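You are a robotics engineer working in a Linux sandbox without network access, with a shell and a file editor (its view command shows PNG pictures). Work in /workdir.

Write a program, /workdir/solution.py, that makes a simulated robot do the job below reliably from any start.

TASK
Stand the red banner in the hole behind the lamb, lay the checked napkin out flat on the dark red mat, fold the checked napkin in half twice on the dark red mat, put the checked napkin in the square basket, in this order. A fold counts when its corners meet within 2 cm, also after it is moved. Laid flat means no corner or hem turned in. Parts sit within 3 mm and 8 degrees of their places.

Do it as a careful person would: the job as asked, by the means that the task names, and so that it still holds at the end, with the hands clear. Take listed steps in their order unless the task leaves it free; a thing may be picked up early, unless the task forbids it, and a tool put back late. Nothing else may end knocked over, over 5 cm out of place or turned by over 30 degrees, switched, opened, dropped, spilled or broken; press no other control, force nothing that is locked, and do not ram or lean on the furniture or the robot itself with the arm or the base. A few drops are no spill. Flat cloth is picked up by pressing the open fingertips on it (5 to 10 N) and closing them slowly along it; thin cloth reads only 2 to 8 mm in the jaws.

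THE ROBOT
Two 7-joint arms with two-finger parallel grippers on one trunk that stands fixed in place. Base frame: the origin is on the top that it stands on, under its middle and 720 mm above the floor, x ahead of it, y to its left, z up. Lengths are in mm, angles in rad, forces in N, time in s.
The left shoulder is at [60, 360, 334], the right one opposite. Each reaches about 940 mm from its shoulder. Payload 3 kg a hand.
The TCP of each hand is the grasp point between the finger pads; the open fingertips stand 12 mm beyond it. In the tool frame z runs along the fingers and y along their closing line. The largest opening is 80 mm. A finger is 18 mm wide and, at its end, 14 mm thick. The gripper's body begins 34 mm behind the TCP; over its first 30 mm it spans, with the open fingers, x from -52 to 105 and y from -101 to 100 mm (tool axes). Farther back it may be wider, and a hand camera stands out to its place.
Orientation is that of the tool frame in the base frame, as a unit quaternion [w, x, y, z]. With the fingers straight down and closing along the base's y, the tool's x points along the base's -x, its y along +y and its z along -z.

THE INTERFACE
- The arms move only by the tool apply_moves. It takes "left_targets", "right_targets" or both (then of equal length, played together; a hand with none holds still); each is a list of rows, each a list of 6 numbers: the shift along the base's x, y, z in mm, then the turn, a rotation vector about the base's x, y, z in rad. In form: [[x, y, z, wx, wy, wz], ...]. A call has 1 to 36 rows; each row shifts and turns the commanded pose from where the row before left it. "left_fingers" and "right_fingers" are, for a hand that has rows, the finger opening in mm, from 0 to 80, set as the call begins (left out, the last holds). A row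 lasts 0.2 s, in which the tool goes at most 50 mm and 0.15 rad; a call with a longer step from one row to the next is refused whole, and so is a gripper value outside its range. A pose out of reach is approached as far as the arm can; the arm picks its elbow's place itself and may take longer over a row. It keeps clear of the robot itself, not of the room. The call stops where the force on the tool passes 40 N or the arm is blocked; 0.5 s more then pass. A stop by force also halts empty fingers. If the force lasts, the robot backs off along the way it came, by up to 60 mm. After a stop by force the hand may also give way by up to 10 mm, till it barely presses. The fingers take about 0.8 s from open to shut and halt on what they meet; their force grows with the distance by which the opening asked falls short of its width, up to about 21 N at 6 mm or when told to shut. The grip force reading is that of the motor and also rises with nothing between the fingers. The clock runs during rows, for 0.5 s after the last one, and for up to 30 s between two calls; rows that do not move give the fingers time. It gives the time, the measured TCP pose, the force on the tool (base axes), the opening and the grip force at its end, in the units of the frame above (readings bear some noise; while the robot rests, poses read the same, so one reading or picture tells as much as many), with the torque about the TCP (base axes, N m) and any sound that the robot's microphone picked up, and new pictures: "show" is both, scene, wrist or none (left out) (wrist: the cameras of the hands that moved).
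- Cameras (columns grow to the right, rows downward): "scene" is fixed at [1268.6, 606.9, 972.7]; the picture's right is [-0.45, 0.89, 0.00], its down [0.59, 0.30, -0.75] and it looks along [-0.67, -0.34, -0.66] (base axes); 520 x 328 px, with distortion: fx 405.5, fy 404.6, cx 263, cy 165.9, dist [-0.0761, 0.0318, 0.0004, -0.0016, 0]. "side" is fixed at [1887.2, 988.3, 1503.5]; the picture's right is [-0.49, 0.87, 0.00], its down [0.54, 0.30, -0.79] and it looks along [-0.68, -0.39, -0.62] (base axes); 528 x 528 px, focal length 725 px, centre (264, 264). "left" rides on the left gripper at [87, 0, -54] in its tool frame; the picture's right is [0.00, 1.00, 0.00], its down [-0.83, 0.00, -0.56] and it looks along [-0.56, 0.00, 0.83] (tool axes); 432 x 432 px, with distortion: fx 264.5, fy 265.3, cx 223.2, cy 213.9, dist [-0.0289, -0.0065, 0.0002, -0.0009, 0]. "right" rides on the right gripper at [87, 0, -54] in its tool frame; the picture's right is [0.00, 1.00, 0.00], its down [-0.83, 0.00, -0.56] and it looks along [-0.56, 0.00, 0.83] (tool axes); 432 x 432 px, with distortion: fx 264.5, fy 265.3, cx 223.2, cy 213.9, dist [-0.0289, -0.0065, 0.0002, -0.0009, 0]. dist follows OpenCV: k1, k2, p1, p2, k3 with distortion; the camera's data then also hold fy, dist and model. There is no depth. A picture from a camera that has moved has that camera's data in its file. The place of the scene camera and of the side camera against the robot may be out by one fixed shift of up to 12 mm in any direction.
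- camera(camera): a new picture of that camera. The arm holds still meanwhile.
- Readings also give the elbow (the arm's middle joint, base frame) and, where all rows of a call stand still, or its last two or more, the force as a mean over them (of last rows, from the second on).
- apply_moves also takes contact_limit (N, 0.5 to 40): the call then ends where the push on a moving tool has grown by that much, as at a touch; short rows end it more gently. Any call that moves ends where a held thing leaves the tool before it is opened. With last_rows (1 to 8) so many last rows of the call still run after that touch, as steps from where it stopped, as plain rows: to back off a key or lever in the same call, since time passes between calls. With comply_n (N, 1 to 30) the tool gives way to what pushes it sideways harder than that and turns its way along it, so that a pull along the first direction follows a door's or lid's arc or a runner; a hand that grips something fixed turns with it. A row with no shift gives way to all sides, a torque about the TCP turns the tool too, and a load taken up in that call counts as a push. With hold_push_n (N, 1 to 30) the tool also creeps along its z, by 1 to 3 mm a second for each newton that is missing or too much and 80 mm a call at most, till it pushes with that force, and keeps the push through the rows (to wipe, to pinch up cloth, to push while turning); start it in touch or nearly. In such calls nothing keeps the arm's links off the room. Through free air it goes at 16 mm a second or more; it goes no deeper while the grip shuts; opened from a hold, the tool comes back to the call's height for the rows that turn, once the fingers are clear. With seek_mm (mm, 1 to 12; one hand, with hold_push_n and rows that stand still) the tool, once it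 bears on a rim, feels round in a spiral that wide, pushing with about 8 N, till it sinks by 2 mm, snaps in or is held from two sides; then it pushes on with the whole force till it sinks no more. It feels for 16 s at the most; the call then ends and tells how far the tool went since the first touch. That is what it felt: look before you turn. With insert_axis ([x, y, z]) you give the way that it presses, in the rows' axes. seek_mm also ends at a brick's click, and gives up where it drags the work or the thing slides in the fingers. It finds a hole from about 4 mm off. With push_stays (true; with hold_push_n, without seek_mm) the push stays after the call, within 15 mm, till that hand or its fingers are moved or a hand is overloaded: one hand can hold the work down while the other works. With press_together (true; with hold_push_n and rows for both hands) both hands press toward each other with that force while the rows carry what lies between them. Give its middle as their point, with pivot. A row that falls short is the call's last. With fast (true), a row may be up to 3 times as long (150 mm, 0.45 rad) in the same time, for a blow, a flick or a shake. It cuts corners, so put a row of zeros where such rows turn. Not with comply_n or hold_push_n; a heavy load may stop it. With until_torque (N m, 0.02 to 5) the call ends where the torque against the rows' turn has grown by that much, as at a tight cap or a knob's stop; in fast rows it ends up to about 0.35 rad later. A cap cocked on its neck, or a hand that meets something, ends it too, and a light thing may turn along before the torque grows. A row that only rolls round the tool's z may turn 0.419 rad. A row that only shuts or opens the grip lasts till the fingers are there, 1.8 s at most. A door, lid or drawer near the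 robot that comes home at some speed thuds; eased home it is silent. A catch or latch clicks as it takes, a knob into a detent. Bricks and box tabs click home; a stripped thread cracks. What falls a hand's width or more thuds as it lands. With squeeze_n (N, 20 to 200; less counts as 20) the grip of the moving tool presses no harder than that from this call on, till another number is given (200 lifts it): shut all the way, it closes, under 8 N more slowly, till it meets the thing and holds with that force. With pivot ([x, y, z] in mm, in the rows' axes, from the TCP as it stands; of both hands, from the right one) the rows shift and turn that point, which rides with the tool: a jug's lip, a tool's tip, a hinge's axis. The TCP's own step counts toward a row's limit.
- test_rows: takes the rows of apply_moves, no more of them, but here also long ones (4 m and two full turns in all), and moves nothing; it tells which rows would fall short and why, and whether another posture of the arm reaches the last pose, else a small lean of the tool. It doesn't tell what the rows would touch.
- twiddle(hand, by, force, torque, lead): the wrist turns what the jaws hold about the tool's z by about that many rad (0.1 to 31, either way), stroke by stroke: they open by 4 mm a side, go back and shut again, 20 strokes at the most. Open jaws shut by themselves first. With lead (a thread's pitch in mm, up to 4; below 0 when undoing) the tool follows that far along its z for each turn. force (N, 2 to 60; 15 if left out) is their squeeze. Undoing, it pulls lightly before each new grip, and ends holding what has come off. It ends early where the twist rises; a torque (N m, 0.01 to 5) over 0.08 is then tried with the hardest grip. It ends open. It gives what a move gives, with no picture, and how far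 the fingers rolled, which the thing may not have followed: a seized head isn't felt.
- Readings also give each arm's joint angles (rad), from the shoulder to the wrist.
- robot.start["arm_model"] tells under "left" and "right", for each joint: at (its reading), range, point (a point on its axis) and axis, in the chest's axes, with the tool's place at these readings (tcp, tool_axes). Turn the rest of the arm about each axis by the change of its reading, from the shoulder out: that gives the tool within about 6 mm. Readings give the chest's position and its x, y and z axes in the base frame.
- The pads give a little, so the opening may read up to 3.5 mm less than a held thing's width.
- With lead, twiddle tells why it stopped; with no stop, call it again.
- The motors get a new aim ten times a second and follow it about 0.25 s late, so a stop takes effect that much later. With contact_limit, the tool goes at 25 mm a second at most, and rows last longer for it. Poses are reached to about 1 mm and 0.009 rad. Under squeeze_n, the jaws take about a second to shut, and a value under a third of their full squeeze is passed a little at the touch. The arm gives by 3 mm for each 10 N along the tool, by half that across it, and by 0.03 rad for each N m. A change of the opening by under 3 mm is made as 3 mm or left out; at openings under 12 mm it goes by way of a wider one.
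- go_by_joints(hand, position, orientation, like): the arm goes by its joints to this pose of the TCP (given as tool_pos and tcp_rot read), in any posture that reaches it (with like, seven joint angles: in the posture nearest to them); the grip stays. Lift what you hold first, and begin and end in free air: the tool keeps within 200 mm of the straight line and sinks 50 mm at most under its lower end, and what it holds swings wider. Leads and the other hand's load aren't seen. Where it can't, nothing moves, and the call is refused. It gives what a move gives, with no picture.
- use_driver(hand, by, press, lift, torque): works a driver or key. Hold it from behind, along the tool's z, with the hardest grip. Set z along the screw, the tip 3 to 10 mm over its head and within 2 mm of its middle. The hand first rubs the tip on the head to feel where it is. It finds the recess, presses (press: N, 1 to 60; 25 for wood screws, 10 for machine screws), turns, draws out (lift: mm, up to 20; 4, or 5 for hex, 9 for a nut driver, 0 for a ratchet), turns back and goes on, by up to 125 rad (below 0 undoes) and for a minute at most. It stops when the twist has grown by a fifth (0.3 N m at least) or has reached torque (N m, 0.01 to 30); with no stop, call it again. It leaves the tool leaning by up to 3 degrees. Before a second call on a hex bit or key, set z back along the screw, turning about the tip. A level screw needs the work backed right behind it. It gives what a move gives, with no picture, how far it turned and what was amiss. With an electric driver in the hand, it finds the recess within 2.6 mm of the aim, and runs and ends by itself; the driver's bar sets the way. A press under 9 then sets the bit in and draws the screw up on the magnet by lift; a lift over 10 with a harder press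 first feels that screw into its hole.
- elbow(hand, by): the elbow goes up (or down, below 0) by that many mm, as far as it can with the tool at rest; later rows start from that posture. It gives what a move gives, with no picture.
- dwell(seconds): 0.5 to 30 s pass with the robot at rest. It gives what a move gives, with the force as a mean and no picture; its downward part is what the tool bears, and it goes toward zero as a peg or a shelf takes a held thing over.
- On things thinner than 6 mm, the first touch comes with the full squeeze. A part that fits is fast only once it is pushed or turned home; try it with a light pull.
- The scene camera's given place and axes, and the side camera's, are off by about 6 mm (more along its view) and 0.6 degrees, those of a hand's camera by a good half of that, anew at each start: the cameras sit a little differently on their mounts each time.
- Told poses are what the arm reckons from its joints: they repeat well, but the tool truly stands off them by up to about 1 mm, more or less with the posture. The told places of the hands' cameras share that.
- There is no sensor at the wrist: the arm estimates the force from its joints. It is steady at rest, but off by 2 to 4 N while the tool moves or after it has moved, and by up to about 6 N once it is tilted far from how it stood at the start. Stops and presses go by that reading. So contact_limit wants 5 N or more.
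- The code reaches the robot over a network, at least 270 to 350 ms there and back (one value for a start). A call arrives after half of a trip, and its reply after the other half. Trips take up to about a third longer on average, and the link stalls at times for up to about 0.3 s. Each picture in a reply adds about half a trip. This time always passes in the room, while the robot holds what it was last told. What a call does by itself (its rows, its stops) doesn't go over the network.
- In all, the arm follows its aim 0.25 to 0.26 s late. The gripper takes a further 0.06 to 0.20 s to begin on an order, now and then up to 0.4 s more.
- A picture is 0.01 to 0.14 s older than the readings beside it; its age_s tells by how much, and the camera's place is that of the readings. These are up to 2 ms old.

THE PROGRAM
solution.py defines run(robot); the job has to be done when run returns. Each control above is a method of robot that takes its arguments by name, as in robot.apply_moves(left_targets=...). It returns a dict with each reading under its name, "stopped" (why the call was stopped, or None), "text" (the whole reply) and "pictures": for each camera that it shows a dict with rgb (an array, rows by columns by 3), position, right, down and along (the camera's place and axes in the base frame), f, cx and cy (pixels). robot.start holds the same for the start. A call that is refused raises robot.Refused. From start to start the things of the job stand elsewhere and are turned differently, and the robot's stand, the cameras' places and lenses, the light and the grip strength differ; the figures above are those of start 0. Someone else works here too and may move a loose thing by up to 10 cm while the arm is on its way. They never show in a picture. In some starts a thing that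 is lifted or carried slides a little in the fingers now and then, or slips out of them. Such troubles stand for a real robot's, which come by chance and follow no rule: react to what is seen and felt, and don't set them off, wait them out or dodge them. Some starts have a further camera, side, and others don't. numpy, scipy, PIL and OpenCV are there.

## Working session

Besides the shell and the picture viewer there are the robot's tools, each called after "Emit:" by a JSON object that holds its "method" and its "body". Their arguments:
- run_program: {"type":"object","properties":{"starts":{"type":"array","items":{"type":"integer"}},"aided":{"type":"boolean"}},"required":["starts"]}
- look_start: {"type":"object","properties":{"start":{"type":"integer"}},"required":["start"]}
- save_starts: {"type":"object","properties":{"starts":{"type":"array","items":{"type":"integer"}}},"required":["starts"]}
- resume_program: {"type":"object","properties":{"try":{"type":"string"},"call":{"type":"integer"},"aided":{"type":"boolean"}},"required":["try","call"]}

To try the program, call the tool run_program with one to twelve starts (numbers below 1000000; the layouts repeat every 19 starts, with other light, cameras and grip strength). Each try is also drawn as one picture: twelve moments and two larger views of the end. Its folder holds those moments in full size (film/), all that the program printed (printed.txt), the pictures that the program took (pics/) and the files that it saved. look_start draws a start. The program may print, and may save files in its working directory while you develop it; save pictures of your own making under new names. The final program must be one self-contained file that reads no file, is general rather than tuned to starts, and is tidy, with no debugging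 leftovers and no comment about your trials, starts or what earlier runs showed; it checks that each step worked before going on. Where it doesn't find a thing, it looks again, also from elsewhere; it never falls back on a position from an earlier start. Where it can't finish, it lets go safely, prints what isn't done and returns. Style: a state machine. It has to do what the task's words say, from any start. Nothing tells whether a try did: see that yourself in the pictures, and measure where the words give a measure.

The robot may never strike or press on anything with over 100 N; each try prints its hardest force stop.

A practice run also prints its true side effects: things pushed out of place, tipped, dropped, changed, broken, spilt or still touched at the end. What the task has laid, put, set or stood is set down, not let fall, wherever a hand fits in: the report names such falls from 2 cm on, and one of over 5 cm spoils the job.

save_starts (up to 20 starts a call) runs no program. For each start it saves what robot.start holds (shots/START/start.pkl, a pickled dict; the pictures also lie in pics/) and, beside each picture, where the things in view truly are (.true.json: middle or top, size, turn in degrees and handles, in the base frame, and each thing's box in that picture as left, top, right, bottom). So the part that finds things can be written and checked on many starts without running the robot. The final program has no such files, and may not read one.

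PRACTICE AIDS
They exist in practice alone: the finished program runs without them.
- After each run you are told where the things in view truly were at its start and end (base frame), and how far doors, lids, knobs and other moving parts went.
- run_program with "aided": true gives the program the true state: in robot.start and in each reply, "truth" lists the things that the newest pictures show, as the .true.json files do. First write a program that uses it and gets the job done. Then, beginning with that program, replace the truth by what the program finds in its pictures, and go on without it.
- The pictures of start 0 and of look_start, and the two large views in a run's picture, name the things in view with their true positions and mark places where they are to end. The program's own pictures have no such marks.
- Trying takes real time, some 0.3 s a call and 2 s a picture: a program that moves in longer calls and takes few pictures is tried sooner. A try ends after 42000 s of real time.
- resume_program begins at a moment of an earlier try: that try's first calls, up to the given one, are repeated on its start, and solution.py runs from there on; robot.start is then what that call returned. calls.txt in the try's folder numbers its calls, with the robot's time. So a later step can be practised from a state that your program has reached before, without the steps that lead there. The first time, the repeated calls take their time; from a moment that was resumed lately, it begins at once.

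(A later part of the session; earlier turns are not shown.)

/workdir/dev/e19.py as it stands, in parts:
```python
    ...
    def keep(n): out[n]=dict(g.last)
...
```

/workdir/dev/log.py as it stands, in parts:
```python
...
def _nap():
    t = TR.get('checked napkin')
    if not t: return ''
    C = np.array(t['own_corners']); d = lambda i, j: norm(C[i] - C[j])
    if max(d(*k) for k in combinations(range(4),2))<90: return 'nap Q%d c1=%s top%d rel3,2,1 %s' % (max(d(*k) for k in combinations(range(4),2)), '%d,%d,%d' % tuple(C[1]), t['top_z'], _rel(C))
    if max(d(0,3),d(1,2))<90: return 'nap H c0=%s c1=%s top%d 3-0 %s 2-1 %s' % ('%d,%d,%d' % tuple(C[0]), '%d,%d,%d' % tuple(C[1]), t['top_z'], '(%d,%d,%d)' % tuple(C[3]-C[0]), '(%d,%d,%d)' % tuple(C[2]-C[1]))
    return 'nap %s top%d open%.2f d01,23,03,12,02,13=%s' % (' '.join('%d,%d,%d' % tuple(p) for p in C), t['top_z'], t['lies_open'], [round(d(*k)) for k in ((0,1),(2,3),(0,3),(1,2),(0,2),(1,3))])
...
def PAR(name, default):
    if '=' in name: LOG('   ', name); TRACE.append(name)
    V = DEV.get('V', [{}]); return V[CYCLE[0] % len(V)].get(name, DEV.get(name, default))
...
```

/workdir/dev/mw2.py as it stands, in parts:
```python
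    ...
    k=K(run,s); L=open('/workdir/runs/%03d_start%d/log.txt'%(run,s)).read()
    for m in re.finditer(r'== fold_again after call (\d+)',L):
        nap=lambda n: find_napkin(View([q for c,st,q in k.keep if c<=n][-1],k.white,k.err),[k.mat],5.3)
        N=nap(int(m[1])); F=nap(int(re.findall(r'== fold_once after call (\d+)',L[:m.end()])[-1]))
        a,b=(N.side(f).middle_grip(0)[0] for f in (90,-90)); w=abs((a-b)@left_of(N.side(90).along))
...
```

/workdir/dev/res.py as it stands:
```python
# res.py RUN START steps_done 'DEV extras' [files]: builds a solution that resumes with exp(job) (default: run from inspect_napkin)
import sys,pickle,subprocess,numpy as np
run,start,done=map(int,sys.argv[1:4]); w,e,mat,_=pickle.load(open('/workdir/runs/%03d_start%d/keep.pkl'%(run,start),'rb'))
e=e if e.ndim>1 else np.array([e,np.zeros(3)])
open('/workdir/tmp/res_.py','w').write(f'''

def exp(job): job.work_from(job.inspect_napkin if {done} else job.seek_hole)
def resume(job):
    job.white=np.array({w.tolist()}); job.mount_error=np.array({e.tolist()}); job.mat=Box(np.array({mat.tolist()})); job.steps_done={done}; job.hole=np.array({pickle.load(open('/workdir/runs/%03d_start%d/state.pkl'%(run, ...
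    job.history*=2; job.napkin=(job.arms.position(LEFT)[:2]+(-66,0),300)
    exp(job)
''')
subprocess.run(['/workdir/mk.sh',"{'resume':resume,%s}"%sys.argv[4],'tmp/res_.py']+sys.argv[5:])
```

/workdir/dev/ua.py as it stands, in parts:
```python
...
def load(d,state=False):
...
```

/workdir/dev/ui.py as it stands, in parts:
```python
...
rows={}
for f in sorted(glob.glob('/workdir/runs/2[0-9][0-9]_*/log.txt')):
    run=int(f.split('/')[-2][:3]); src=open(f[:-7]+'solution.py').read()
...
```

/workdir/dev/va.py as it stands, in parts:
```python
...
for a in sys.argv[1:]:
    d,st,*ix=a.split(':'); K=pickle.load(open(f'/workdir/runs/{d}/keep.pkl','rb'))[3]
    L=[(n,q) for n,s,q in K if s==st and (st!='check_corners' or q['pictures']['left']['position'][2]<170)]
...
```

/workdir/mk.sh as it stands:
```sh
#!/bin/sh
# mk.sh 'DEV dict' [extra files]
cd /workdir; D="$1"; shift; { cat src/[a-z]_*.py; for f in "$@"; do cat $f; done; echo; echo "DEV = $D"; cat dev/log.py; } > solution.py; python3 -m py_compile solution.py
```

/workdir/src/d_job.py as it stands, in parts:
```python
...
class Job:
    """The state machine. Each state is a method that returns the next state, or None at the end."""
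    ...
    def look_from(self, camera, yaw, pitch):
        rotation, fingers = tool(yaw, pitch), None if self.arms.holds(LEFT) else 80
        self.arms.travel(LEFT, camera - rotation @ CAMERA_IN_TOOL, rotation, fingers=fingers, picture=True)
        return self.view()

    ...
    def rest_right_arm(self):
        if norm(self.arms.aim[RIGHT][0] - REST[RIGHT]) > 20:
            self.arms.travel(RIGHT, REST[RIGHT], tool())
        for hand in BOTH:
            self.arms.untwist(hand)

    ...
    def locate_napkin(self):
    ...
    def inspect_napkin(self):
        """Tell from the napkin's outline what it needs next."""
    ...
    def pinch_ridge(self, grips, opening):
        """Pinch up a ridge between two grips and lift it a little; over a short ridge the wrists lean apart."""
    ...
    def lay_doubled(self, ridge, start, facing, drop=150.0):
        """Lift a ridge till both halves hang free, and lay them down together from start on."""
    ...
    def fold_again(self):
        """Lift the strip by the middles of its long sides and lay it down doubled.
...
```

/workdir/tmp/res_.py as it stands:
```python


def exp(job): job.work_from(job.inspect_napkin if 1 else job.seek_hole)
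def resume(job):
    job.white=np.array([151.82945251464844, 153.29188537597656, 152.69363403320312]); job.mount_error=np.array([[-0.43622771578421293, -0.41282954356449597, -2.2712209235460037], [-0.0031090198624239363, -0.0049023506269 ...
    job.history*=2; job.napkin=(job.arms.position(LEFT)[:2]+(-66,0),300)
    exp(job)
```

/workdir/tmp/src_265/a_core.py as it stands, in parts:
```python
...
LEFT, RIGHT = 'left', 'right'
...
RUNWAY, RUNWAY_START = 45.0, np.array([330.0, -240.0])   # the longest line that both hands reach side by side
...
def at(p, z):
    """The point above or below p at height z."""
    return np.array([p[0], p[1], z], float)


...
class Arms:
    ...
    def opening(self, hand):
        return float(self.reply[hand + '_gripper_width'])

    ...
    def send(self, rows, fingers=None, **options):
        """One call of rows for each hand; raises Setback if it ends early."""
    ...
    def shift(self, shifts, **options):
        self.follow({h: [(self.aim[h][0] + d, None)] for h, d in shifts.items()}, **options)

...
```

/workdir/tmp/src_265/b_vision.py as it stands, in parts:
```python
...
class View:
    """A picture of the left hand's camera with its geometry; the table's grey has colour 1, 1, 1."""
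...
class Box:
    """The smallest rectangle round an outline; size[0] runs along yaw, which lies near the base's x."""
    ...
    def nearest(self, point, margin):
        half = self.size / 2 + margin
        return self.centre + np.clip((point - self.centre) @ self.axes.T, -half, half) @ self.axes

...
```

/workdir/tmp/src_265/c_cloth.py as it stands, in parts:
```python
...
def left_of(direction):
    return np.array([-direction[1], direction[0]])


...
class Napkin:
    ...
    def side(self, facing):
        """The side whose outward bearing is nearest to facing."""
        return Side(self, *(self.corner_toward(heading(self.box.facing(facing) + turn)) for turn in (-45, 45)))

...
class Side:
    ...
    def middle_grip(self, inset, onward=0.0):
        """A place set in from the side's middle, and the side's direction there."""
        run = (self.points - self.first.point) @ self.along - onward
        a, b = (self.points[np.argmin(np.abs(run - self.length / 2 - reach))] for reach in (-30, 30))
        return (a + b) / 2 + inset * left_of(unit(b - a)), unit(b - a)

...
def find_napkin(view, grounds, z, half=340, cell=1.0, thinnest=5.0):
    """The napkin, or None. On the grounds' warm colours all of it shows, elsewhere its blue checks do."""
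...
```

View /workdir/tmp/m.png

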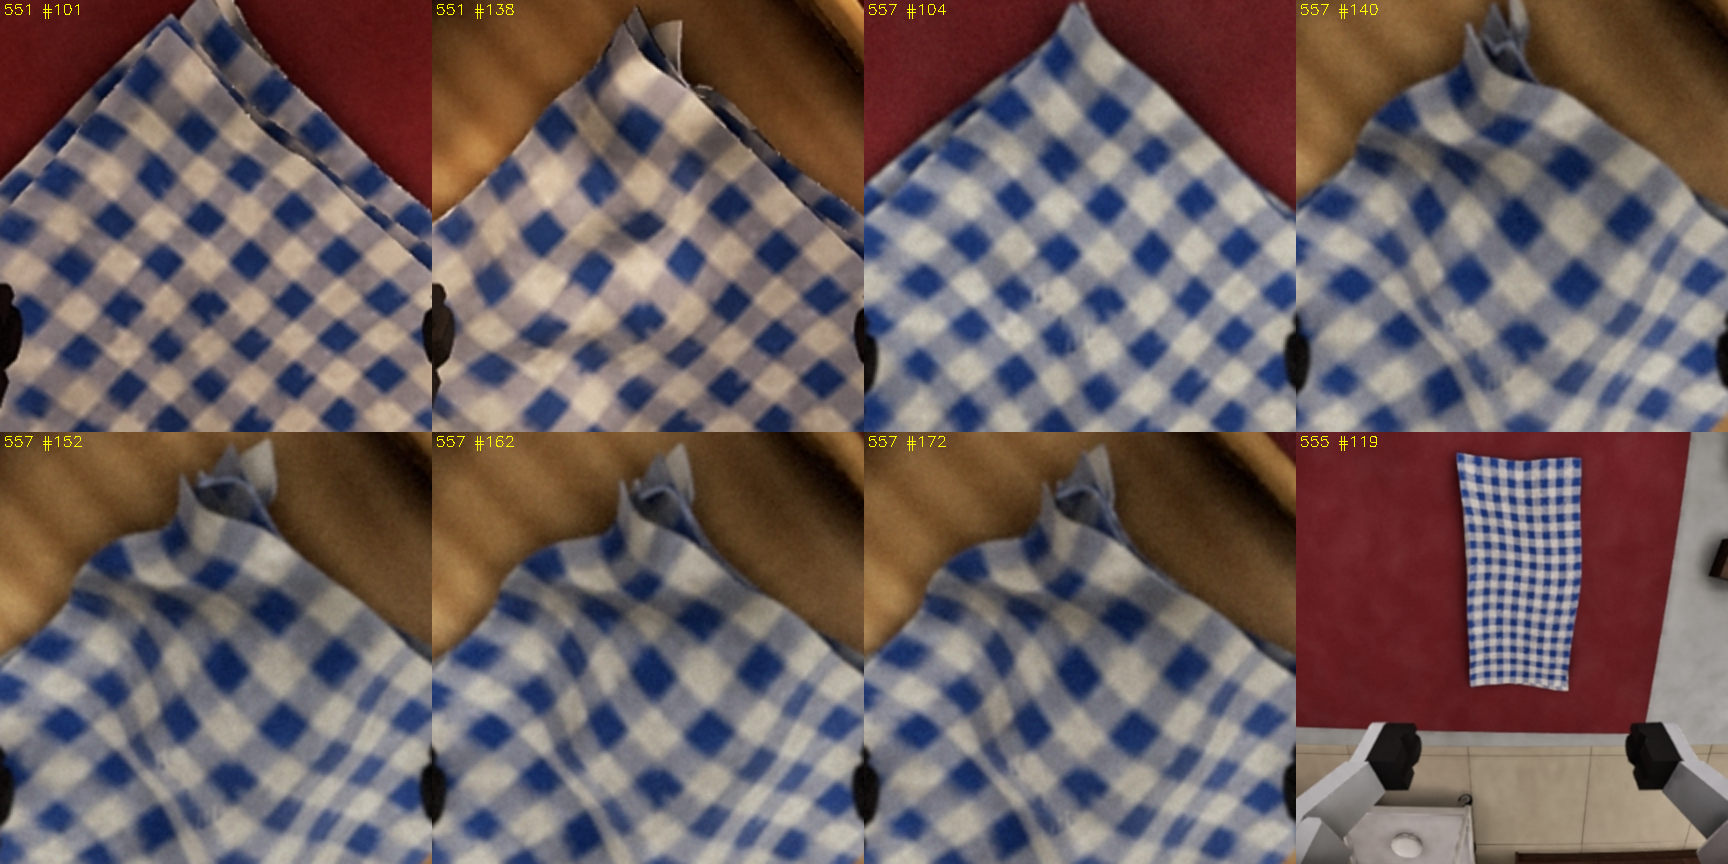

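```bash
cd /workdir && for d in runs/2[4-6]*; do l=$(tail -1 $d/printed.txt 2>/dev/null); case "$l" in seek*lay_*) echo "${d#runs/} $(echo "$l" | sed -E 's/.*fold (U[lr] )*\[0\.[0-9]+\/([0-9]+)\([^]]*\] nip_/F\2 nip/; s/\[0\.[0-9]+\//[/g; s/ U[lr]//g; s/ t=.*//; s/ brin//g; s/ \[[0-9]+\] retu/ R/g; s/_//g' | cut -c1-150)";; esac; done | sed 's/_start/ /' | tail -62
```

```text
242 466 F23 nip [7 g9] [7 g9] lay [12 g3] R [11(-3,-8,1)(-6,-6,1)(-5,1,7)] retu [11(-4,-8,1)(-7,-5,1)(-5,1,7)]
242 467 F25 nip [11 g11] lay [28 g6] R [27(-7,-9,1)(-10,-12,22)(-7,2,17)]
242 468 F19 nip [10 g9] lay [23 g14] nip [13 g4] R [15(4,-1,4)(2,-2,10)(9,7,0)]
242 469 F24 nip [18 g18] nip [22 g11] lay [16 g4] R [17(-5,-16,-1)(-5,-14,3)(-8,-14,1)]
242 470 F25 nip [9 g7] lay [15 g8] R [14(-6,-1,-11)(-6,-3,-9)(-9,-8,-7)]
242 471 F21 nip [18 g7] [18 g8] lay [23 g5] R [23(-3,-6,-4)(-3,12,3)(-10,7,14)]
242 472 F22 nip [9 g5] lay [9 g3] R [6(1,-4,0)(2,-5,3)(2,-4,5)] retu [7(3,-3,0)(5,-4,2)(6,-1,4)] retu [7(-1,-5,0)(0,-6,2)(2,-5,4)] retu [7(0,-6,0)(1,-7,2)(2,-
242 473 F20 nip [7 g5] lay [7 g7] R [6(3,2,3)(0,0,2)(-1,-2,1)]
242 474 F21 nip [12 g14] nip [12 g9] lay [13 g2] R [14(6,-9,-8)(-6,-6,-9)(-1,-10,-5)] retu [14(0,-11,-8)(-8,-1,-9)(-6,-6,-5)]
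242 475 F22 nip [14 g8] lay [19 g12] R [19(-4,-14,-11)(-5,-8,-8)(-9,-13,-10)]
242 481 F27 nip [15 g14] nip [14 g11] lay [17 g12] R [19(-8,-7,-5)(-8,-15,-4)(-10,-16,-4)]
242 484 F31 nip [21 g13] nip [18 g9] lay [14 g11] R [17(-6,-6,2)(-6,-15,0)(-11,-12,3)]
264 507 F25 nip [12 g9] lay [20 g18] nip [14 g15] nip [18 g12] pat [21 g10] nip [25 g9] pat [25 g11] nip [26 g7] pat [26 g8] nip [26 g7] pat [26 g12] nip [25 
264 508 F22 nip [8 g7] lay [11 g11] pat [16 g17] nip [8 g2] pat [11 g14] nip [7 g6] pat [10 g12] nip [4 g5] pat [8 g8] nip [12 g7] pat [12 g7] nip [17 g8] pat
264 516 F18 nip [13 g12] [13 g12] [13 g11] lay [18 g17] nip [15 g16] nip [12 g14] pat [23 g13] nip [17 g13] pat [12 g12] nip [15 g11] pat [14 g8] nip [17 g10]
264 517 F26 nip [9 g5] lay [8 g12] pat [29 g27] nip [13 g19] pat [20 g8] nip [11 g11] pat [17 g6] nip [11 g11] pat [17 g7] nip [17 g8] pat [16 g8] nip [17 g8]
264 518 F21 nip [11 g13] lay [12 g7] pat [13 g15] nip [9 g5] pat [10 g6] nip [9 g7] pat [14 g16] nip [19 g16] pat [15 g6] nip [30 g15] pat [24 g28] nip [21 g2
264 519 F19 nip [10 g7] [10 g8] [10 g7] lay [12 g8] pat [16 g7] nip [13 g6] pat [16 g8] nip [15 g4] pat [18 g7] nip [18 g11] pat [17 g7] nip [17 g8] pat [17 g
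264 520 F23 nip [7 g6] lay [12 g3] pat [13 g11] nip [11 g10] pat [14 g28] nip [17 g15] nip [17 g16] nip [18 g16] nip [16 g18] nip [14 g20]
264 521 F26 nip [13 g8] lay [15 g15] pat [14 g8] nip [16 g8] pat [15 g7] nip [18 g12] pat [17 g6] nip [16 g8] pat [15 g6] nip [23 g14] pat [17 g13] nip [17 g1
264 523 F29 nip [13 g11] lay [12 g13] pat [21 g22] nip [17 g15] pat [18 g14] nip [25 g20] nip [23 g20] nip [28 g20] nip [42 g28] nip [29 g26]
264 527 F21 nip [8 g4] lay [6 g4] pat [15 g14] nip [7 g13] pat [19 g9] nip [17 g16] pat [20 g9] nip [11 g8] pat [15 g9] nip [18 g11] pat [19 g10] nip [16 g4] 
264 528 F22 nip [12 g10] lay [22 g25] nip [19 g23] nip [21 g21] pat [17 g14] nip [30 g20] nip [24 g20] pat [24 g12] nip [24 g8] pat [20 g6] nip [30 g21]
264 530 F25 nip [9 g7] lay [14 g10] pat [8 g12] nip [12 g17] pat [14 g13] nip [5 g7] pat [10 g7] nip [13 g6] pat [16 g9] nip [10 g6] pat [13 g6] nip [18 g7] p
268 547 F24 nip [9 g6] lay [6 g4] R [6(-1,-4,-2)(0,-5,-1)(-2,-5,-2)]
268 548 F22 nip [8 g9] lay [14 g14] R [13(-1,-8,-9)(-7,-8,-3)(-6,-11,-3)]
268 549 F18 nip [10 g5] lay [17 g6] R [16(0,-4,-4)(-3,10,4)(-5,2,-2)]
268 550 F15 nip [9 g5] lay [14 g20] nip [9 g9] R [10(-4,1,-7)(-5,1,-5)(-8,2,-5)]
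268 551 F25 nip [19 g13] lay [21 g15] R [21(-9,-6,-14)(-8,-12,-15)(-8,-11,-14)]
268 552 F21 nip [7 g5] [7 g5] lay [6 g3] R [6(-2,-3,-4)(-2,-3,-3)(-2,-5,-2)]
268 553 F28 nip [10 g5] lay [11 g8] R [11(-1,-5,-7)(1,-7,-2)(-2,-9,-6)]
268 554 F30 nip [10 g7] [10 g7] [10 g7] lay [15 g11] R [15(-5,-8,-1)(-8,-9,-1)(-10,-11,-2)]
268 556 F28 nip [12 g9] lay [15 g12] R [15(-3,-7,-11)(-5,-6,-10)(-8,-7,-11)]
268 557 F18 nip [10 g6] lay [23 g16] nip [27 g24] nip [23 g18] nip [22 g5] R [21(-1,-4,-4)(3,-13,15)(-2,-16,-4)]
268 558 F21 nip [10 g6] lay [13 g13] R [13(-4,-6,1)(-7,-8,3)(-10,-8,0)]
```

```bash
cd /workdir && cat > dev/vb.py <<'EOF'
# second folds: measured width, left opening, outcome
import sys,pickle,glob,re,numpy as np
exec(''.join(open(f).read() for f in sorted(glob.glob('/workdir/src/[a-c]_*.py'))))
out=[]
for d in sorted(glob.glob('/workdir/runs/2[0-9][0-9]_*')):
    try: L=open(d+'/log.txt').read()
    except Exception: continue
    if '== fold_again' not in L: continue
    try: w,e,mat,K=pickle.load(open(d+'/keep.pkl','rb'))
    except Exception: continue
    if e.ndim==1: e=np.array([e,np.zeros(3)])
    for m in re.finditer(r'== fold_again after call (\d+)\n(.*?)== inspect_napkin.*?(nap [^\n]*)',L,re.S):
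        n=int(m[1]); q=[q for k,s,q in K if k==n]
        if not q: continue
        N=find_napkin(View(q[0],w,e),[Box(mat)],5.3)
        hems,crease=N.side(90),N.side(-90); width=(crease.middle_grip(0)[0]-hems.middle_grip(0)[0])@left_of(hems.along)
        rows=re.findall(r'l \[([-\d., ]+)\] F\[.*?\] w([\d.]+) .*?r \[([-\d., ]+)\] F\[.*?\] w([\d.]+)',m[2])
        if len(rows)<5: continue
        p=np.array(eval(rows[0][0]))[:2]; inset=(p-hems.middle_grip(0)[0])@left_of(hems.along)
        out.append((width,'%s w%.1f in%.0f o%s %s'%(d[-12:].replace('start',''),width,inset,rows[3][1],m[3].split()[1][:5])))
out.sort()
for i in range(0,len(out),4): print(' | '.join(o[1] for o in out[i:i+4]))
EOF
python3 dev/vb.py
```

```text
225_431 w146.7 in5 o2.3 Q42 | 252_486 w148.1 in4 o1.9 424,- | 226_437 w148.8 in3 o2.7 Q35 | 226_437 w148.9 in4 o0.0 H
245_479 w148.9 in3 o2.4 Q27 | 218_415 w148.9 in4 o2.8 Q24 | 222_429 w149.0 in4 o2.6 Q22 | 242_472 w149.0 in5 o2.8 Q22
223_446 w149.0 in4 o2.2 Q25 | 218_419 w149.1 in5 o2.2 Q22 | 224_435 w149.1 in4 o1.5 Q36 | 222_435 w149.1 in5 o2.2 Q18
264_519 w149.1 in5 o4.1 Q19 | 264_516 w149.2 in4 o3.5 Q18 | 264_530 w149.2 in4 o2.6 Q24 | 268_551 w149.2 in4 o4.2 Q25
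222_446 w149.3 in4 o3.9 Q23 | 233_453 w149.3 in6 o2.2 Q24 | 245_487 w149.3 in4 o2.3 Q22 | 264_518 w149.3 in4 o3.5 Q20
233_465 w149.4 in5 o2.7 Q26 | 223_433 w149.4 in4 o2.2 Q28 | 268_547 w149.4 in3 o2.6 Q24 | 208_411 w149.4 in4 o3.2 Q23
245_483 w149.4 in4 o3.7 Q20 | 264_523 w149.4 in3 o2.2 Q29 | 242_468 w149.4 in5 o2.4 Q18 | 242_484 w149.5 in5 o2.2 Q30
233_447 w149.5 in4 o2.3 Q32 | 233_461 w149.5 in5 o2.6 Q24 | 223_435 w149.5 in4 o2.2 Q30 | 222_436 w149.5 in4 o2.4 Q24
228_431 w149.5 in4 o3.1 Q17 | 232_435 w149.5 in3 o3.0 Q31 | 208_409 w149.6 in4 o3.5 Q19 | 218_424 w149.6 in3 o3.0 Q25
222_433 w149.6 in3 o2.2 Q26 | 222_431 w149.6 in4 o2.3 Q23 | 208_401 w149.7 in5 o2.4 Q24 | 242_481 w149.7 in4 o2.5 Q27
208_407 w149.7 in3 o2.3 Q27 | 264_507 w149.7 in4 o2.4 Q25 | 223_431 w149.7 in3 o2.7 Q25 | 233_450 w149.7 in3 o2.6 Q25
233_457 w149.7 in5 o2.3 Q23 | 208_404 w149.8 in5 o2.7 Q28 | 242_466 w149.8 in4 o2.5 Q23 | 230_435 w149.8 in4 o2.2 Q36
208_403 w149.8 in4 o2.7 Q20 | 242_470 w149.8 in3 o2.4 Q25 | 264_517 w149.8 in5 o3.2 Q25 | 223_430 w149.8 in3 o2.3 Q28
218_412 w149.8 in4 o3.5 Q20 | 218_414 w149.8 in5 o3.0 Q32 | 242_475 w149.9 in5 o3.2 Q21 | 208_405 w149.9 in4 o3.4 Q27
222_430 w149.9 in5 o2.5 Q25 | 218_416 w149.9 in4 o2.3 Q29 | 233_451 w149.9 in5 o3.8 Q20 | 264_521 w150.0 in5 o2.2 Q26
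223_436 w150.0 in4 o2.4 Q26 | 223_429 w150.0 in4 o3.2 Q23 | 218_421 w150.0 in4 o2.2 Q19 | 242_467 w150.0 in4 o3.8 Q24
218_427 w150.0 in4 o2.7 Q23 | 223_437 w150.0 in4 o2.5 Q25 | 268_553 w150.1 in4 o3.1 Q27 | 208_406 w150.1 in3 o2.4 Q20
264_527 w150.1 in4 o2.7 Q20 | 245_500 w150.1 in3 o2.5 Q24 | 208_400 w150.1 in5 o2.2 Q29 | 223_432 w150.1 in5 o2.5 Q21
218_420 w150.1 in4 o2.4 Q28 | 242_469 w150.2 in3 o2.8 Q24 | 242_474 w150.2 in4 o2.2 Q21 | 233_462 w150.2 in5 o2.4 Q18
218_417 w150.2 in4 o2.4 Q29 | 222_434 w150.2 in4 o3.1 Q23 | 218_413 w150.2 in4 o2.5 Q16 | 245_476 w150.2 in4 o2.5 Q25
245_478 w150.2 in3 o3.4 Q23 | 229_437 w150.2 in5 o3.3 Q26 | 233_448 w150.3 in4 o2.6 Q21 | 208_410 w150.3 in4 o2.5 Q25
268_558 w150.3 in4 o3.5 Q20 | 223_443 w150.3 in4 o2.3 Q19 | 268_557 w150.3 in3 o3.2 Q18 | 223_434 w150.3 in4 o2.7 Q25
245_480 w150.4 in3 o2.5 Q25 | 208_402 w150.4 in4 o2.7 Q20 | 268_556 w150.4 in4 o2.2 Q27 | 231_432 w150.4 in4 o3.1 Q18
245_477 w150.4 in3 o3.6 Q27 | 268_550 w150.4 in4 o2.3 Q14 | 268_554 w150.4 in5 o2.6 Q30 | 264_508 w150.4 in4 o2.7 Q21
245_503 w150.4 in4 o2.7 Q21 | 222_437 w150.5 in4 o2.5 Q24 | 264_520 w150.5 in5 o2.2 Q23 | 233_458 w150.5 in4 o2.2 Q33
268_552 w150.5 in4 o3.0 Q20 | 242_473 w150.5 in3 o3.4 Q19 | 264_528 w150.6 in5 o2.3 Q21 | 218_418 w150.6 in4 o2.3 Q19
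222_428 w150.6 in4 o3.2 Q23 | 233_449 w150.6 in4 o3.0 Q17 | 223_428 w150.6 in4 o2.3 Q24 | 245_485 w150.6 in3 o2.8 Q11
222_443 w150.6 in4 o2.3 Q30 | 242_471 w150.7 in3 o2.6 Q21 | 268_549 w150.8 in4 o2.7 Q18 | 208_408 w150.8 in5 o2.2 Q28
222_432 w150.9 in3 o2.5 Q27 | 268_548 w150.9 in3 o3.5 Q21 | 245_482 w151.1 in4 o2.5 Q17 | 233_452 w151.1 in3 o2.3 Q20
251_486 w151.7 in16 o1.9 Q36 | 249_486 w152.1 in8 o2.3 H | 245_486 w152.9 in4 o1.9 H | 268_555 w153.0 in14 o2.2 H
248_486 w153.1 in12 o2.7 Q19
```

```bash
cd /workdir && cat > dev/x100.py <<'EOF'

def exp(job):
    job.locate_napkin(); print(_nap())
    hems = job.napkin.side(90); m = hems.middle_grip(0)[0]
    job.look_from(at(m + (0, 40), 150), -90, 45)
    job.history.append('x'); job.fold_again(); job.rest_right_arm(); job.locate_napkin(); print(_nap())
EOF
python3 dev/res.py 268 555 3 "'pics':['fold_again']" dev/x100.py; awk '/== fetch_napkin/{p=1} /== fold_once/{p=0} p' runs/268_start555/log.txt | grep -E "==|nap|seen" | cut -c1-200
```

```text
== fetch_napkin after call 22
== inspect_napkin after call 29
      nap 623,10,5 426,4,5 360,-273,5 586,-288,5 top32 open0.75 d01,23,03,12,02,13=[197, 226, 300, 285, 386, 333]
   seen share 0.715 box [255. 307.] sides [(302, 5, 90, 4), (198, 24, 77, 4), (287, 33, 83, -11), (227, 10, 90, -7)] corners [[587.0, -288.0], [622.0, 11.0], [425.0, 4.0], [360.0, -275.0]]
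== spread_napkin after call 32
== inspect_napkin after call 48
      nap 629,49,5 338,9,9 374,-286,6 613,-247,5 top30 open0.91 d01,23,03,12,02,13=[294, 242, 296, 297, 421, 376]
   seen share 0.886 box [297. 313.] sides [(302, 7, 83, -11), (297, 10, 80, 8), (299, 9, 83, 3), (242, 9, 91, 1)] corners [[615.0, -252.0], [628.0, 50.0], [334.0, 9.0], [375.0, -288.0]]
== smooth_napkin after call 50
== inspect_napkin after call 56
      nap 642,56,5 352,-11,9 416,-303,6 676,-243,5 top21 open0.97 d01,23,03,12,02,13=[298, 267, 301, 299, 424, 399]
   seen share 0.924 box [301. 313.] sides [(306, 8, 80, -4), (301, 11, 74, 4), (300, 8, 81, 2), (268, 5, 90, 0)] corners [[678.0, -245.0], [641.0, 58.0], [349.0, -12.0], [417.0, -304.0]]
== tidy_top_corner after call 58
== inspect_napkin after call 68
      nap 642,56,5 366,-20,5 416,-303,6 676,-243,5 top21 open0.95 d01,23,03,12,02,13=[286, 267, 301, 287, 424, 382]
   seen share 0.907 box [300. 313.] sides [(306, 7, 79, -4), (288, 7, 74, 4), (286, 15, 99, 0), (267, 5, 90, 0)] corners [[678.0, -246.0], [641.0, 58.0], [365.0, -23.0], [417.0, -305.0]]
== spread_napkin after call 71
== inspect_napkin after call 87
      nap 620,-252,5 646,38,5 348,69,5 328,-225,10 top12 open0.99 d01,23,03,12,02,13=[291, 295, 293, 300, 421, 413]
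   seen share 0.955 box [307. 303.] sides [(291, 11, 82, 6), (297, 10, 91, 4), (296, 9, 94, 1), (297, 8, 88, 3)] corners [[624.0, -251.0], [643.0, 39.0], [347.0, 67.0], [328.0, -228.0]]
== tidy_top_corner after call 90
== inspect_napkin after call 102
      nap 618,-248,5 640,44,5 342,77,5 324,-218,9 top11 open1.00 d01,23,03,12,02,13=[293, 296, 296, 300, 426, 411]
   seen share 0.960 box [309. 303.] sides [(292, 11, 83, 7), (300, 9, 91, 4), (298, 6, 88, 4), (298, 8, 88, 3)] corners [[622.0, -246.0], [638.0, 45.0], [339.0, 76.0], [325.0, -222.0]]
```

Emit:
{"method": "resume_program", "body": {"try": "268_start555", "call": 119, "aided": true}}

```text
start 555: the program ran to its end; ended at 390 s after 4 calls; force stops 0; side effects: none; picture: runs/269_start555/film.png
truly, at the start (base frame, mm): plaster lamb middle [275.0, 246.0, 40.0], turned 169.0 degrees; easter banner middle [432.0, 209.0, 73.0], turned -103.0 degrees; checked napkin middle [599.0, 322.0, 11.0], its own corners [[504.0, 440.0, 1.0], [507.0, 224.0, 1.0], [690.0, 192.0, 1.0], [683.0, 427.0, 1.0]], 48% lying open; dark red mat top [438.0, -153.0, 4.0], turned -91.0 degrees; square basket top [361.0, 413.0, 5.0], turned -90.0 degrees; square basket middle [361.0, 413.0, 15.0], turned -90.0 degrees; white egg middle [546.0, 742.0, 71.0], turned 0.0 degrees; banner block middle [438.0, 236.0, 12.0], turned -103.0 degrees; dark red mat middle [438.0, -153.0, 2.0], turned -91.0 degrees; white egg middle [494.0, 794.0, 71.0], turned 0.0 degrees; dye bowl middle [290.0, 750.0, 80.0], turned 0.0 degrees; boiled egg tray middle [520.0, 820.0, 50.0], turned 90.0 degrees
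truly, at the end (base frame, mm): plaster lamb middle [275.0, 246.0, 40.0], turned 169.0 degrees; easter banner middle [344.0, 227.0, 71.0], turned -24.0 degrees; checked napkin middle [467.0, -56.0, 6.0], its own corners [[623.0, 14.0, 8.0], [618.0, 12.0, 8.0], [318.0, 15.0, 7.0], [323.0, 10.0, 5.0]], 52% lying open; dark red mat top [438.0, -153.0, 4.0], turned -91.0 degrees; square basket top [361.0, 413.0, 5.0], turned -90.0 degrees; dark red mat middle [438.0, -153.0, 2.0], turned -91.0 degrees; banner block middle [437.0, 235.0, 12.0], turned -102.0 degrees; square basket middle [361.0, 413.0, 15.0], turned -90.0 degrees; small t-shirt middle [369.0, -584.0, 52.0], its own corners (two of the hem, then the upper outer ends) [[479.0, -559.0, 55.0], [476.0, -634.0, 49.0], [397.0, -651.0, 51.0], [400.0, -521.0, 52.0]], the middle of its top edge [480.0, -582.0, 51.0], 29% lying open; folded t-shirt middle [376.0, -582.0, 31.0], turned -89.0 degrees
nap 623,14,8 618,12,8 318,15,7 323,10,5 top20 open0.52 d01,23,03,12,02,13=[5, 7, 300, 300, 305, 295]
 (hand, (place, closing)) in zip((0, 180), grips.items())}, opening)
                ^^^^^^^^^^^^^^^^^^^^^^^^^^^^^^^^^^^^^^^^^^^^^^^^^^^^^^^^^^^^^^^^^^^^^^^^^^^^^
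  File "solution.py", line 1138, in pinch
    self.press(poses, opening, level, depth)
    ~~~~~~~~~~^^^^^^^^^^^^^^^^^^^^^^^^^^^^^^
  File "solution.py", line 1120, in press
    arms.travel(hand, at(place, TRAVEL_Z), rotation, fingers=opening)
    ~~~~~~~~~~~^^^^^^^^^^^^^^^^^^^^^^^^^^^^^^^^^^^^^^^^^^^^^^^^^^^^^^
  File "solution.py", line 223, in travel
    self.follow({hand: [(here, None), *midway, (there, rotation), (position, None), (None, None)]}, **options)
    ~~~~~~~~~~~^^^^^^^^^^^^^^^^^^^^^^^^^^^^^^^^^^^^^^^^^^^^^^^^^^^^^^^^^^^^^^^^^^^^^^^^^^^^^^^^^^^^^^^^^^^^^^^
  File "solution.py", line 194, in follow
    raise Setback(f'the {hand} hand fell short of its aim')
<run_path>.Setback: the right hand fell short of its aim

fold t=390 real 12
```

```bash
cd /workdir && cut -c1-330 runs/269_start555/log.txt | grep "#"; ls runs/269_start555/pics | tail -8; python3 - <<'EOF'
import pickle,cv2,numpy as np
K=pickle.load(open('/workdir/runs/268_start555/keep.pkl','rb'))[3]
K2=pickle.load(open('/workdir/runs/269_start555/keep.pkl','rb'))[3]
ims=[]
for n,s,q in [k for k in K if k[0] in (32,50,58,71,90,104)]+[k for k in K2 if 'left' in k[2]['pictures']][1:3]:
    im=q['pictures']['left']['rgb'][...,::-1].copy(); cv2.putText(im,f'#{n}',(3,14),0,.5,(0,255,255)); ims.append(im)
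ims+=[ims[0]*0]*(-len(ims)%4)
cv2.imwrite('/workdir/tmp/m.png',np.vstack([np.hstack(ims[i:i+4]) for i in range(0,len(ims),4)]))
EOF
```

```text
  #1 t379 l [509.2, -57.0, 211.2] F[3, -1, 0] w79.8 j0.4 
  #2 t381 l [514.6, -55.2, 287.6] F[2, -1, -1] w79.8 j0.4 
  #3 t386 l [470.8, 37.6, 49.9] F[1, 0, 0] w79.8 j0.5 
  #4 t390 r [479.2, -201.6, 223.1] F[2, -1, -2] w46.1 j0.2  right hand out of reach, approached as far as the arm can: row 12 (row 12: the arm would meet the other arm; short by 29.0 mm and 0.122 rad)
158_left.json
158_left.png
160_left.json
160_left.png
161_right.json
161_right.png
161_scene.json
161_scene.png
```

View /workdir/tmp/m.png

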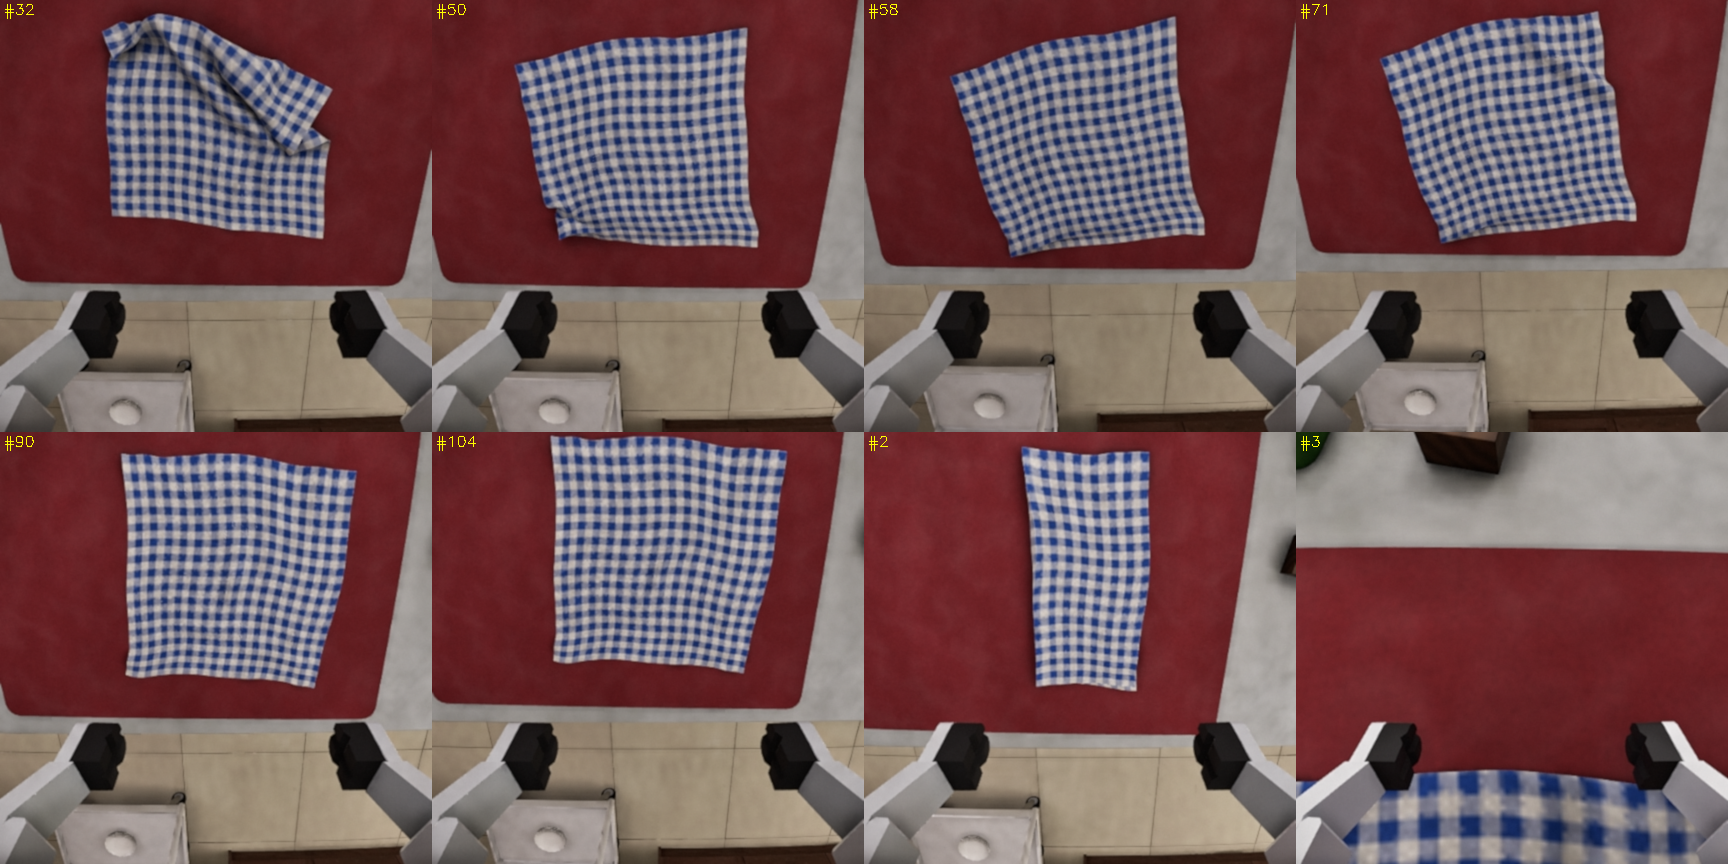

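```bash
cd /workdir && cat > dev/x100.py <<'EOF'

def exp(job):
    job.locate_napkin(); print(_nap())
    job.history.append('x'); job.fold_again(); job.rest_right_arm(); job.locate_napkin(); print(_nap())
EOF
python3 dev/res.py 268 555 3 "'pics':['fold_again']" dev/x100.py; ls runs | tail -3
```

```text
268_start557
268_start558
269_start555
```

Emit:
{"method": "resume_program", "body": {"try": "268_start555", "call": 119, "aided": true}}

```text
start 555: the program ran to its end; ended at 438 s after 16 calls; force stops 0; side effects: none; picture: runs/270_start555/film.png
truly, at the start (base frame, mm): plaster lamb middle [275.0, 246.0, 40.0], turned 169.0 degrees; easter banner middle [432.0, 209.0, 73.0], turned -103.0 degrees; checked napkin middle [599.0, 322.0, 11.0], its own corners [[504.0, 440.0, 1.0], [507.0, 224.0, 1.0], [690.0, 192.0, 1.0], [683.0, 427.0, 1.0]], 48% lying open; dark red mat top [438.0, -153.0, 4.0], turned -91.0 degrees; square basket top [361.0, 413.0, 5.0], turned -90.0 degrees; square basket middle [361.0, 413.0, 15.0], turned -90.0 degrees; white egg middle [546.0, 742.0, 71.0], turned 0.0 degrees; banner block middle [438.0, 236.0, 12.0], turned -103.0 degrees; dark red mat middle [438.0, -153.0, 2.0], turned -91.0 degrees; white egg middle [494.0, 794.0, 71.0], turned 0.0 degrees; dye bowl middle [290.0, 750.0, 80.0], turned 0.0 degrees; boiled egg tray middle [520.0, 820.0, 50.0], turned 90.0 degrees
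truly, at the end (base frame, mm): plaster lamb middle [275.0, 246.0, 40.0], turned 169.0 degrees; easter banner middle [344.0, 227.0, 71.0], turned -24.0 degrees; checked napkin middle [458.0, -158.0, 13.0], its own corners [[416.0, -209.0, 6.0], [351.0, -116.0, 5.0], [347.0, -124.0, 6.0], [427.0, -260.0, 5.0]], 33% lying open; dark red mat top [438.0, -153.0, 4.0], turned -91.0 degrees; square basket top [361.0, 413.0, 5.0], turned -90.0 degrees; dark red mat middle [438.0, -153.0, 2.0], turned -91.0 degrees; small t-shirt middle [369.0, -584.0, 52.0], its own corners (two of the hem, then the upper outer ends) [[479.0, -559.0, 55.0], [476.0, -634.0, 49.0], [397.0, -651.0, 51.0], [400.0, -521.0, 52.0]], the middle of its top edge [480.0, -582.0, 51.0], 29% lying open; folded t-shirt middle [376.0, -582.0, 31.0], turned -89.0 degrees; folded t-shirt middle [387.0, -589.0, 10.0], turned -91.0 degrees; banner block middle [437.0, 235.0, 12.0], turned -102.0 degrees
nap 623,14,8 618,12,8 318,15,7 323,10,5 top20 open0.52 d01,23,03,12,02,13=[5, 7, 300, 300, 305, 295]
nap H c0=416,-209,6 c1=351,-116,5 top44 3-0 (11,-51,-1) 2-1 (-4,-8,1)
fold t=438 real 190
```

```bash
cd /workdir && cut -c1-150 runs/270_start555/log.txt | grep -E "#|nap"; cat > dev/vc.py <<'EOF'
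import cv2,numpy as np,glob,sys
d=sys.argv[1]; a,b=int(sys.argv[2]),int(sys.argv[3])
S=sorted(glob.glob(f'/workdir/runs/{d}/pics/*_scene.png'))[a:b]; rows=[[],[],[]]
for f in S:
    for r,c in zip(rows,('left','right','scene')):
        im=cv2.imread(f.replace('scene',c))
        if im is None: im=np.zeros((432,432,3),np.uint8)
        if c=='scene': im=im[40:220,50:230]
        else: im=im[132:,73:373]
        im=cv2.resize(im,(280,280)); cv2.putText(im,f[-13:-10],(3,14),0,.5,(0,255,255)); r.append(im)
cv2.imwrite('/workdir/tmp/m.png',np.vstack([np.hstack(r) for r in rows]))
EOF
python3 dev/vc.py 270_start555 -9 -3
```

```text
  #1 t379 l [509.0, -56.6, 212.1] F[2, -1, 0] w79.8 j0.4 
      nap 623,14,8 618,12,8 318,15,7 323,10,5 top20 open0.52 d01,23,03,12,02,13=[5, 7, 300, 300, 305, 295]
  #2 t381 l [514.4, -56.1, 288.2] F[1, -1, 1] w79.8 j0.5 
  #3 t386 l [468.9, 7.5, 199.6] F[2, -1, 0] w45.8 j0.7 
  #4 t390 r [465.9, -116.6, 199.9] F[2, -1, -3] w46.1 j0.3 
  #5 t393 l [468.5, 7.2, 49.6] F[1, -1, -1] w45.8 j0.6 | r [466.2, -117.3, 50.4] F[1, -1, 0] w46.1 j0.4 
  #6 t397 l [469.0, 7.7, 20.3] F[0, 0, 2] w45.8 j0.6 | r [466.2, -115.6, 20.3] F[-1, 0, 3] w45.9 j0.4 
      nap 621,11,8 616,8,8 319,11,6 324,6,5 top18 open0.52 d01,23,03,12,02,13=[6, 7, 297, 297, 302, 292]
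  #7 t404 l [469.1, 7.8, 20.3] F[2, -1, 4] w2.1 j0.6 | r [465.7, -115.4, 20.5] F[-1, -1, 4] w7.2 j0.4 
      nap 617,5,8 597,9,6 335,14,5 326,-2,5 top38 open0.47 d01,23,03,12,02,13=[20, 18, 291, 262, 282, 271]
  #8 t406 l [468.7, 7.6, 34.0] F[2, 0, 0] w2.1 j0.6 | r [465.8, -115.6, 34.1] F[0, -1, -1] w1.4 j0.4 
      nap 617,5,8 598,10,6 335,17,5 325,-1,5 top34 open0.48 d01,23,03,12,02,13=[20, 21, 292, 263, 282, 273]
  #9 t409 l [468.8, 7.7, 170.5] F[1, 0, -2] w2.1 j0.8 | r [466.2, -115.6, 171.0] F[3, -1, -3] w1.4 j0.3 
      nap 541,-62,13 473,8,25 458,19,22 424,-62,5 top170 open0.16 d01,23,03,12,02,13=[98, 89, 117, 19, 116, 88]
  #10 t415 l [286.0, -195.8, 170.9] F[1, -2, 2] w2.1 j-0.2 | r [374.8, -283.7, 170.1] F[1, -1, -3] w1.4 j0.1 
      nap H c0=423,-211,13 c1=285,-194,26 top171 3-0 (-36,-42,-8) 2-1 (-12,4,-3)
  #11 t421 l [445.8, -35.5, 23.1] F[2, -2, 2] w2.1 j-0.2 | r [534.3, -124.3, 22.2] F[3, 0, 0] w1.4 j0.2 
      nap H c0=415,-206,6 c1=349,-116,5 top46 3-0 (9,-54,-1) 2-1 (-6,-9,0)
  #12 t423 l [449.1, -32.2, 22.7] F[2, -1, 1] w15.0 j-0.2 | r [537.9, -120.7, 22.3] F[2, 0, -2] w15.5 j0.2 
      nap H c0=415,-207,6 c1=349,-116,5 top46 3-0 (9,-53,-1) 2-1 (-6,-9,0)
  #13 t424 l [452.6, -29.3, 22.7] F[1, 0, 0] w28.2 j-0.2 | r [541.6, -117.1, 22.7] F[2, -2, -3] w27.5 j0.2 
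  #14 t428 l [452.7, -28.9, 200.4] F[1, -1, -1] w28.2 j0.5 | r [541.4, -117.0, 199.9] F[3, 0, -1] w27.5 j0.2 
      nap H c0=416,-209,6 c1=351,-116,5 top44 3-0 (11,-51,-1) 2-1 (-4,-8,1)
  #15 t433 r [521.0, -478.2, 300.4] F[1, -2, -1] w27.5 j-0.0 
  #16 t438 l [510.5, -125.6, 211.7] F[0, 0, -1] w80.0 j0.4 
```

View /workdir/tmp/m.png

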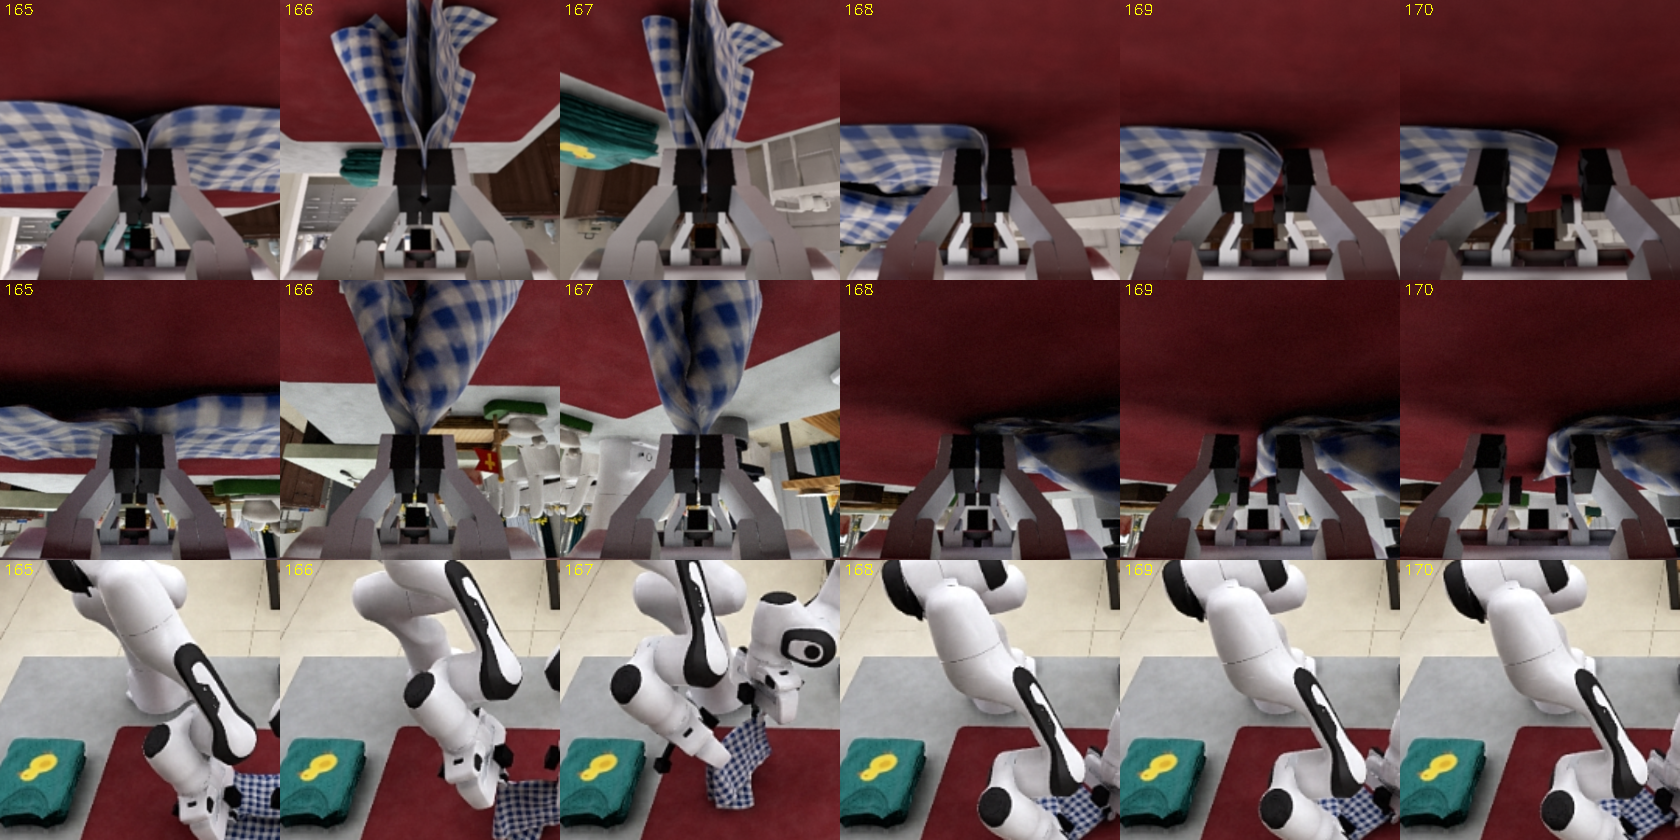

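```bash
cd /workdir && cat > dev/x101.py <<'EOF'

def say(job, tag):
    job.arms.send({LEFT: [np.zeros(6)] * 2}, show='both'); print(tag, 'w%.1f' % job.arms.opening(LEFT), _nap()[4:])
def exp(job):
    self = job; arms = job.arms; job.locate_napkin()
    hems, crease = self.napkin.side(90), self.napkin.side(-90); inward = left_of(hems.along)
    width = (crease.middle_grip(0)[0] - hems.middle_grip(0)[0]) @ inward
    grip, _ = hems.middle_grip(PAR('in', 4), 1); drag = PAR('drag', 6)
    opposite = grip + (124 + drag) * inward + 3 * hems.along
    _press = Job.press
    def press(self, poses, *a, **k):
        _press(self, poses, *a, **k)
        arms.shift({LEFT: at(drag * inward, 0)}, step=1); say(job, 'dragged')
    Job.press = press
    ridge = self.pinch_ridge([(grip, hems.along), (opposite, hems.along)], 46); Job.press = _press
    say(job, 'width %.1f lifted' % width)
    if PAR('go', 1):
        start = self.mat.nearest(RUNWAY_START, -45)
        self.lay_doubled(ridge, start, RUNWAY); say(job, 'laid')
EOF
python3 dev/res.py 268 555 3 "'in':4,'drag':7" dev/x101.py
```

```text
(no output)
```

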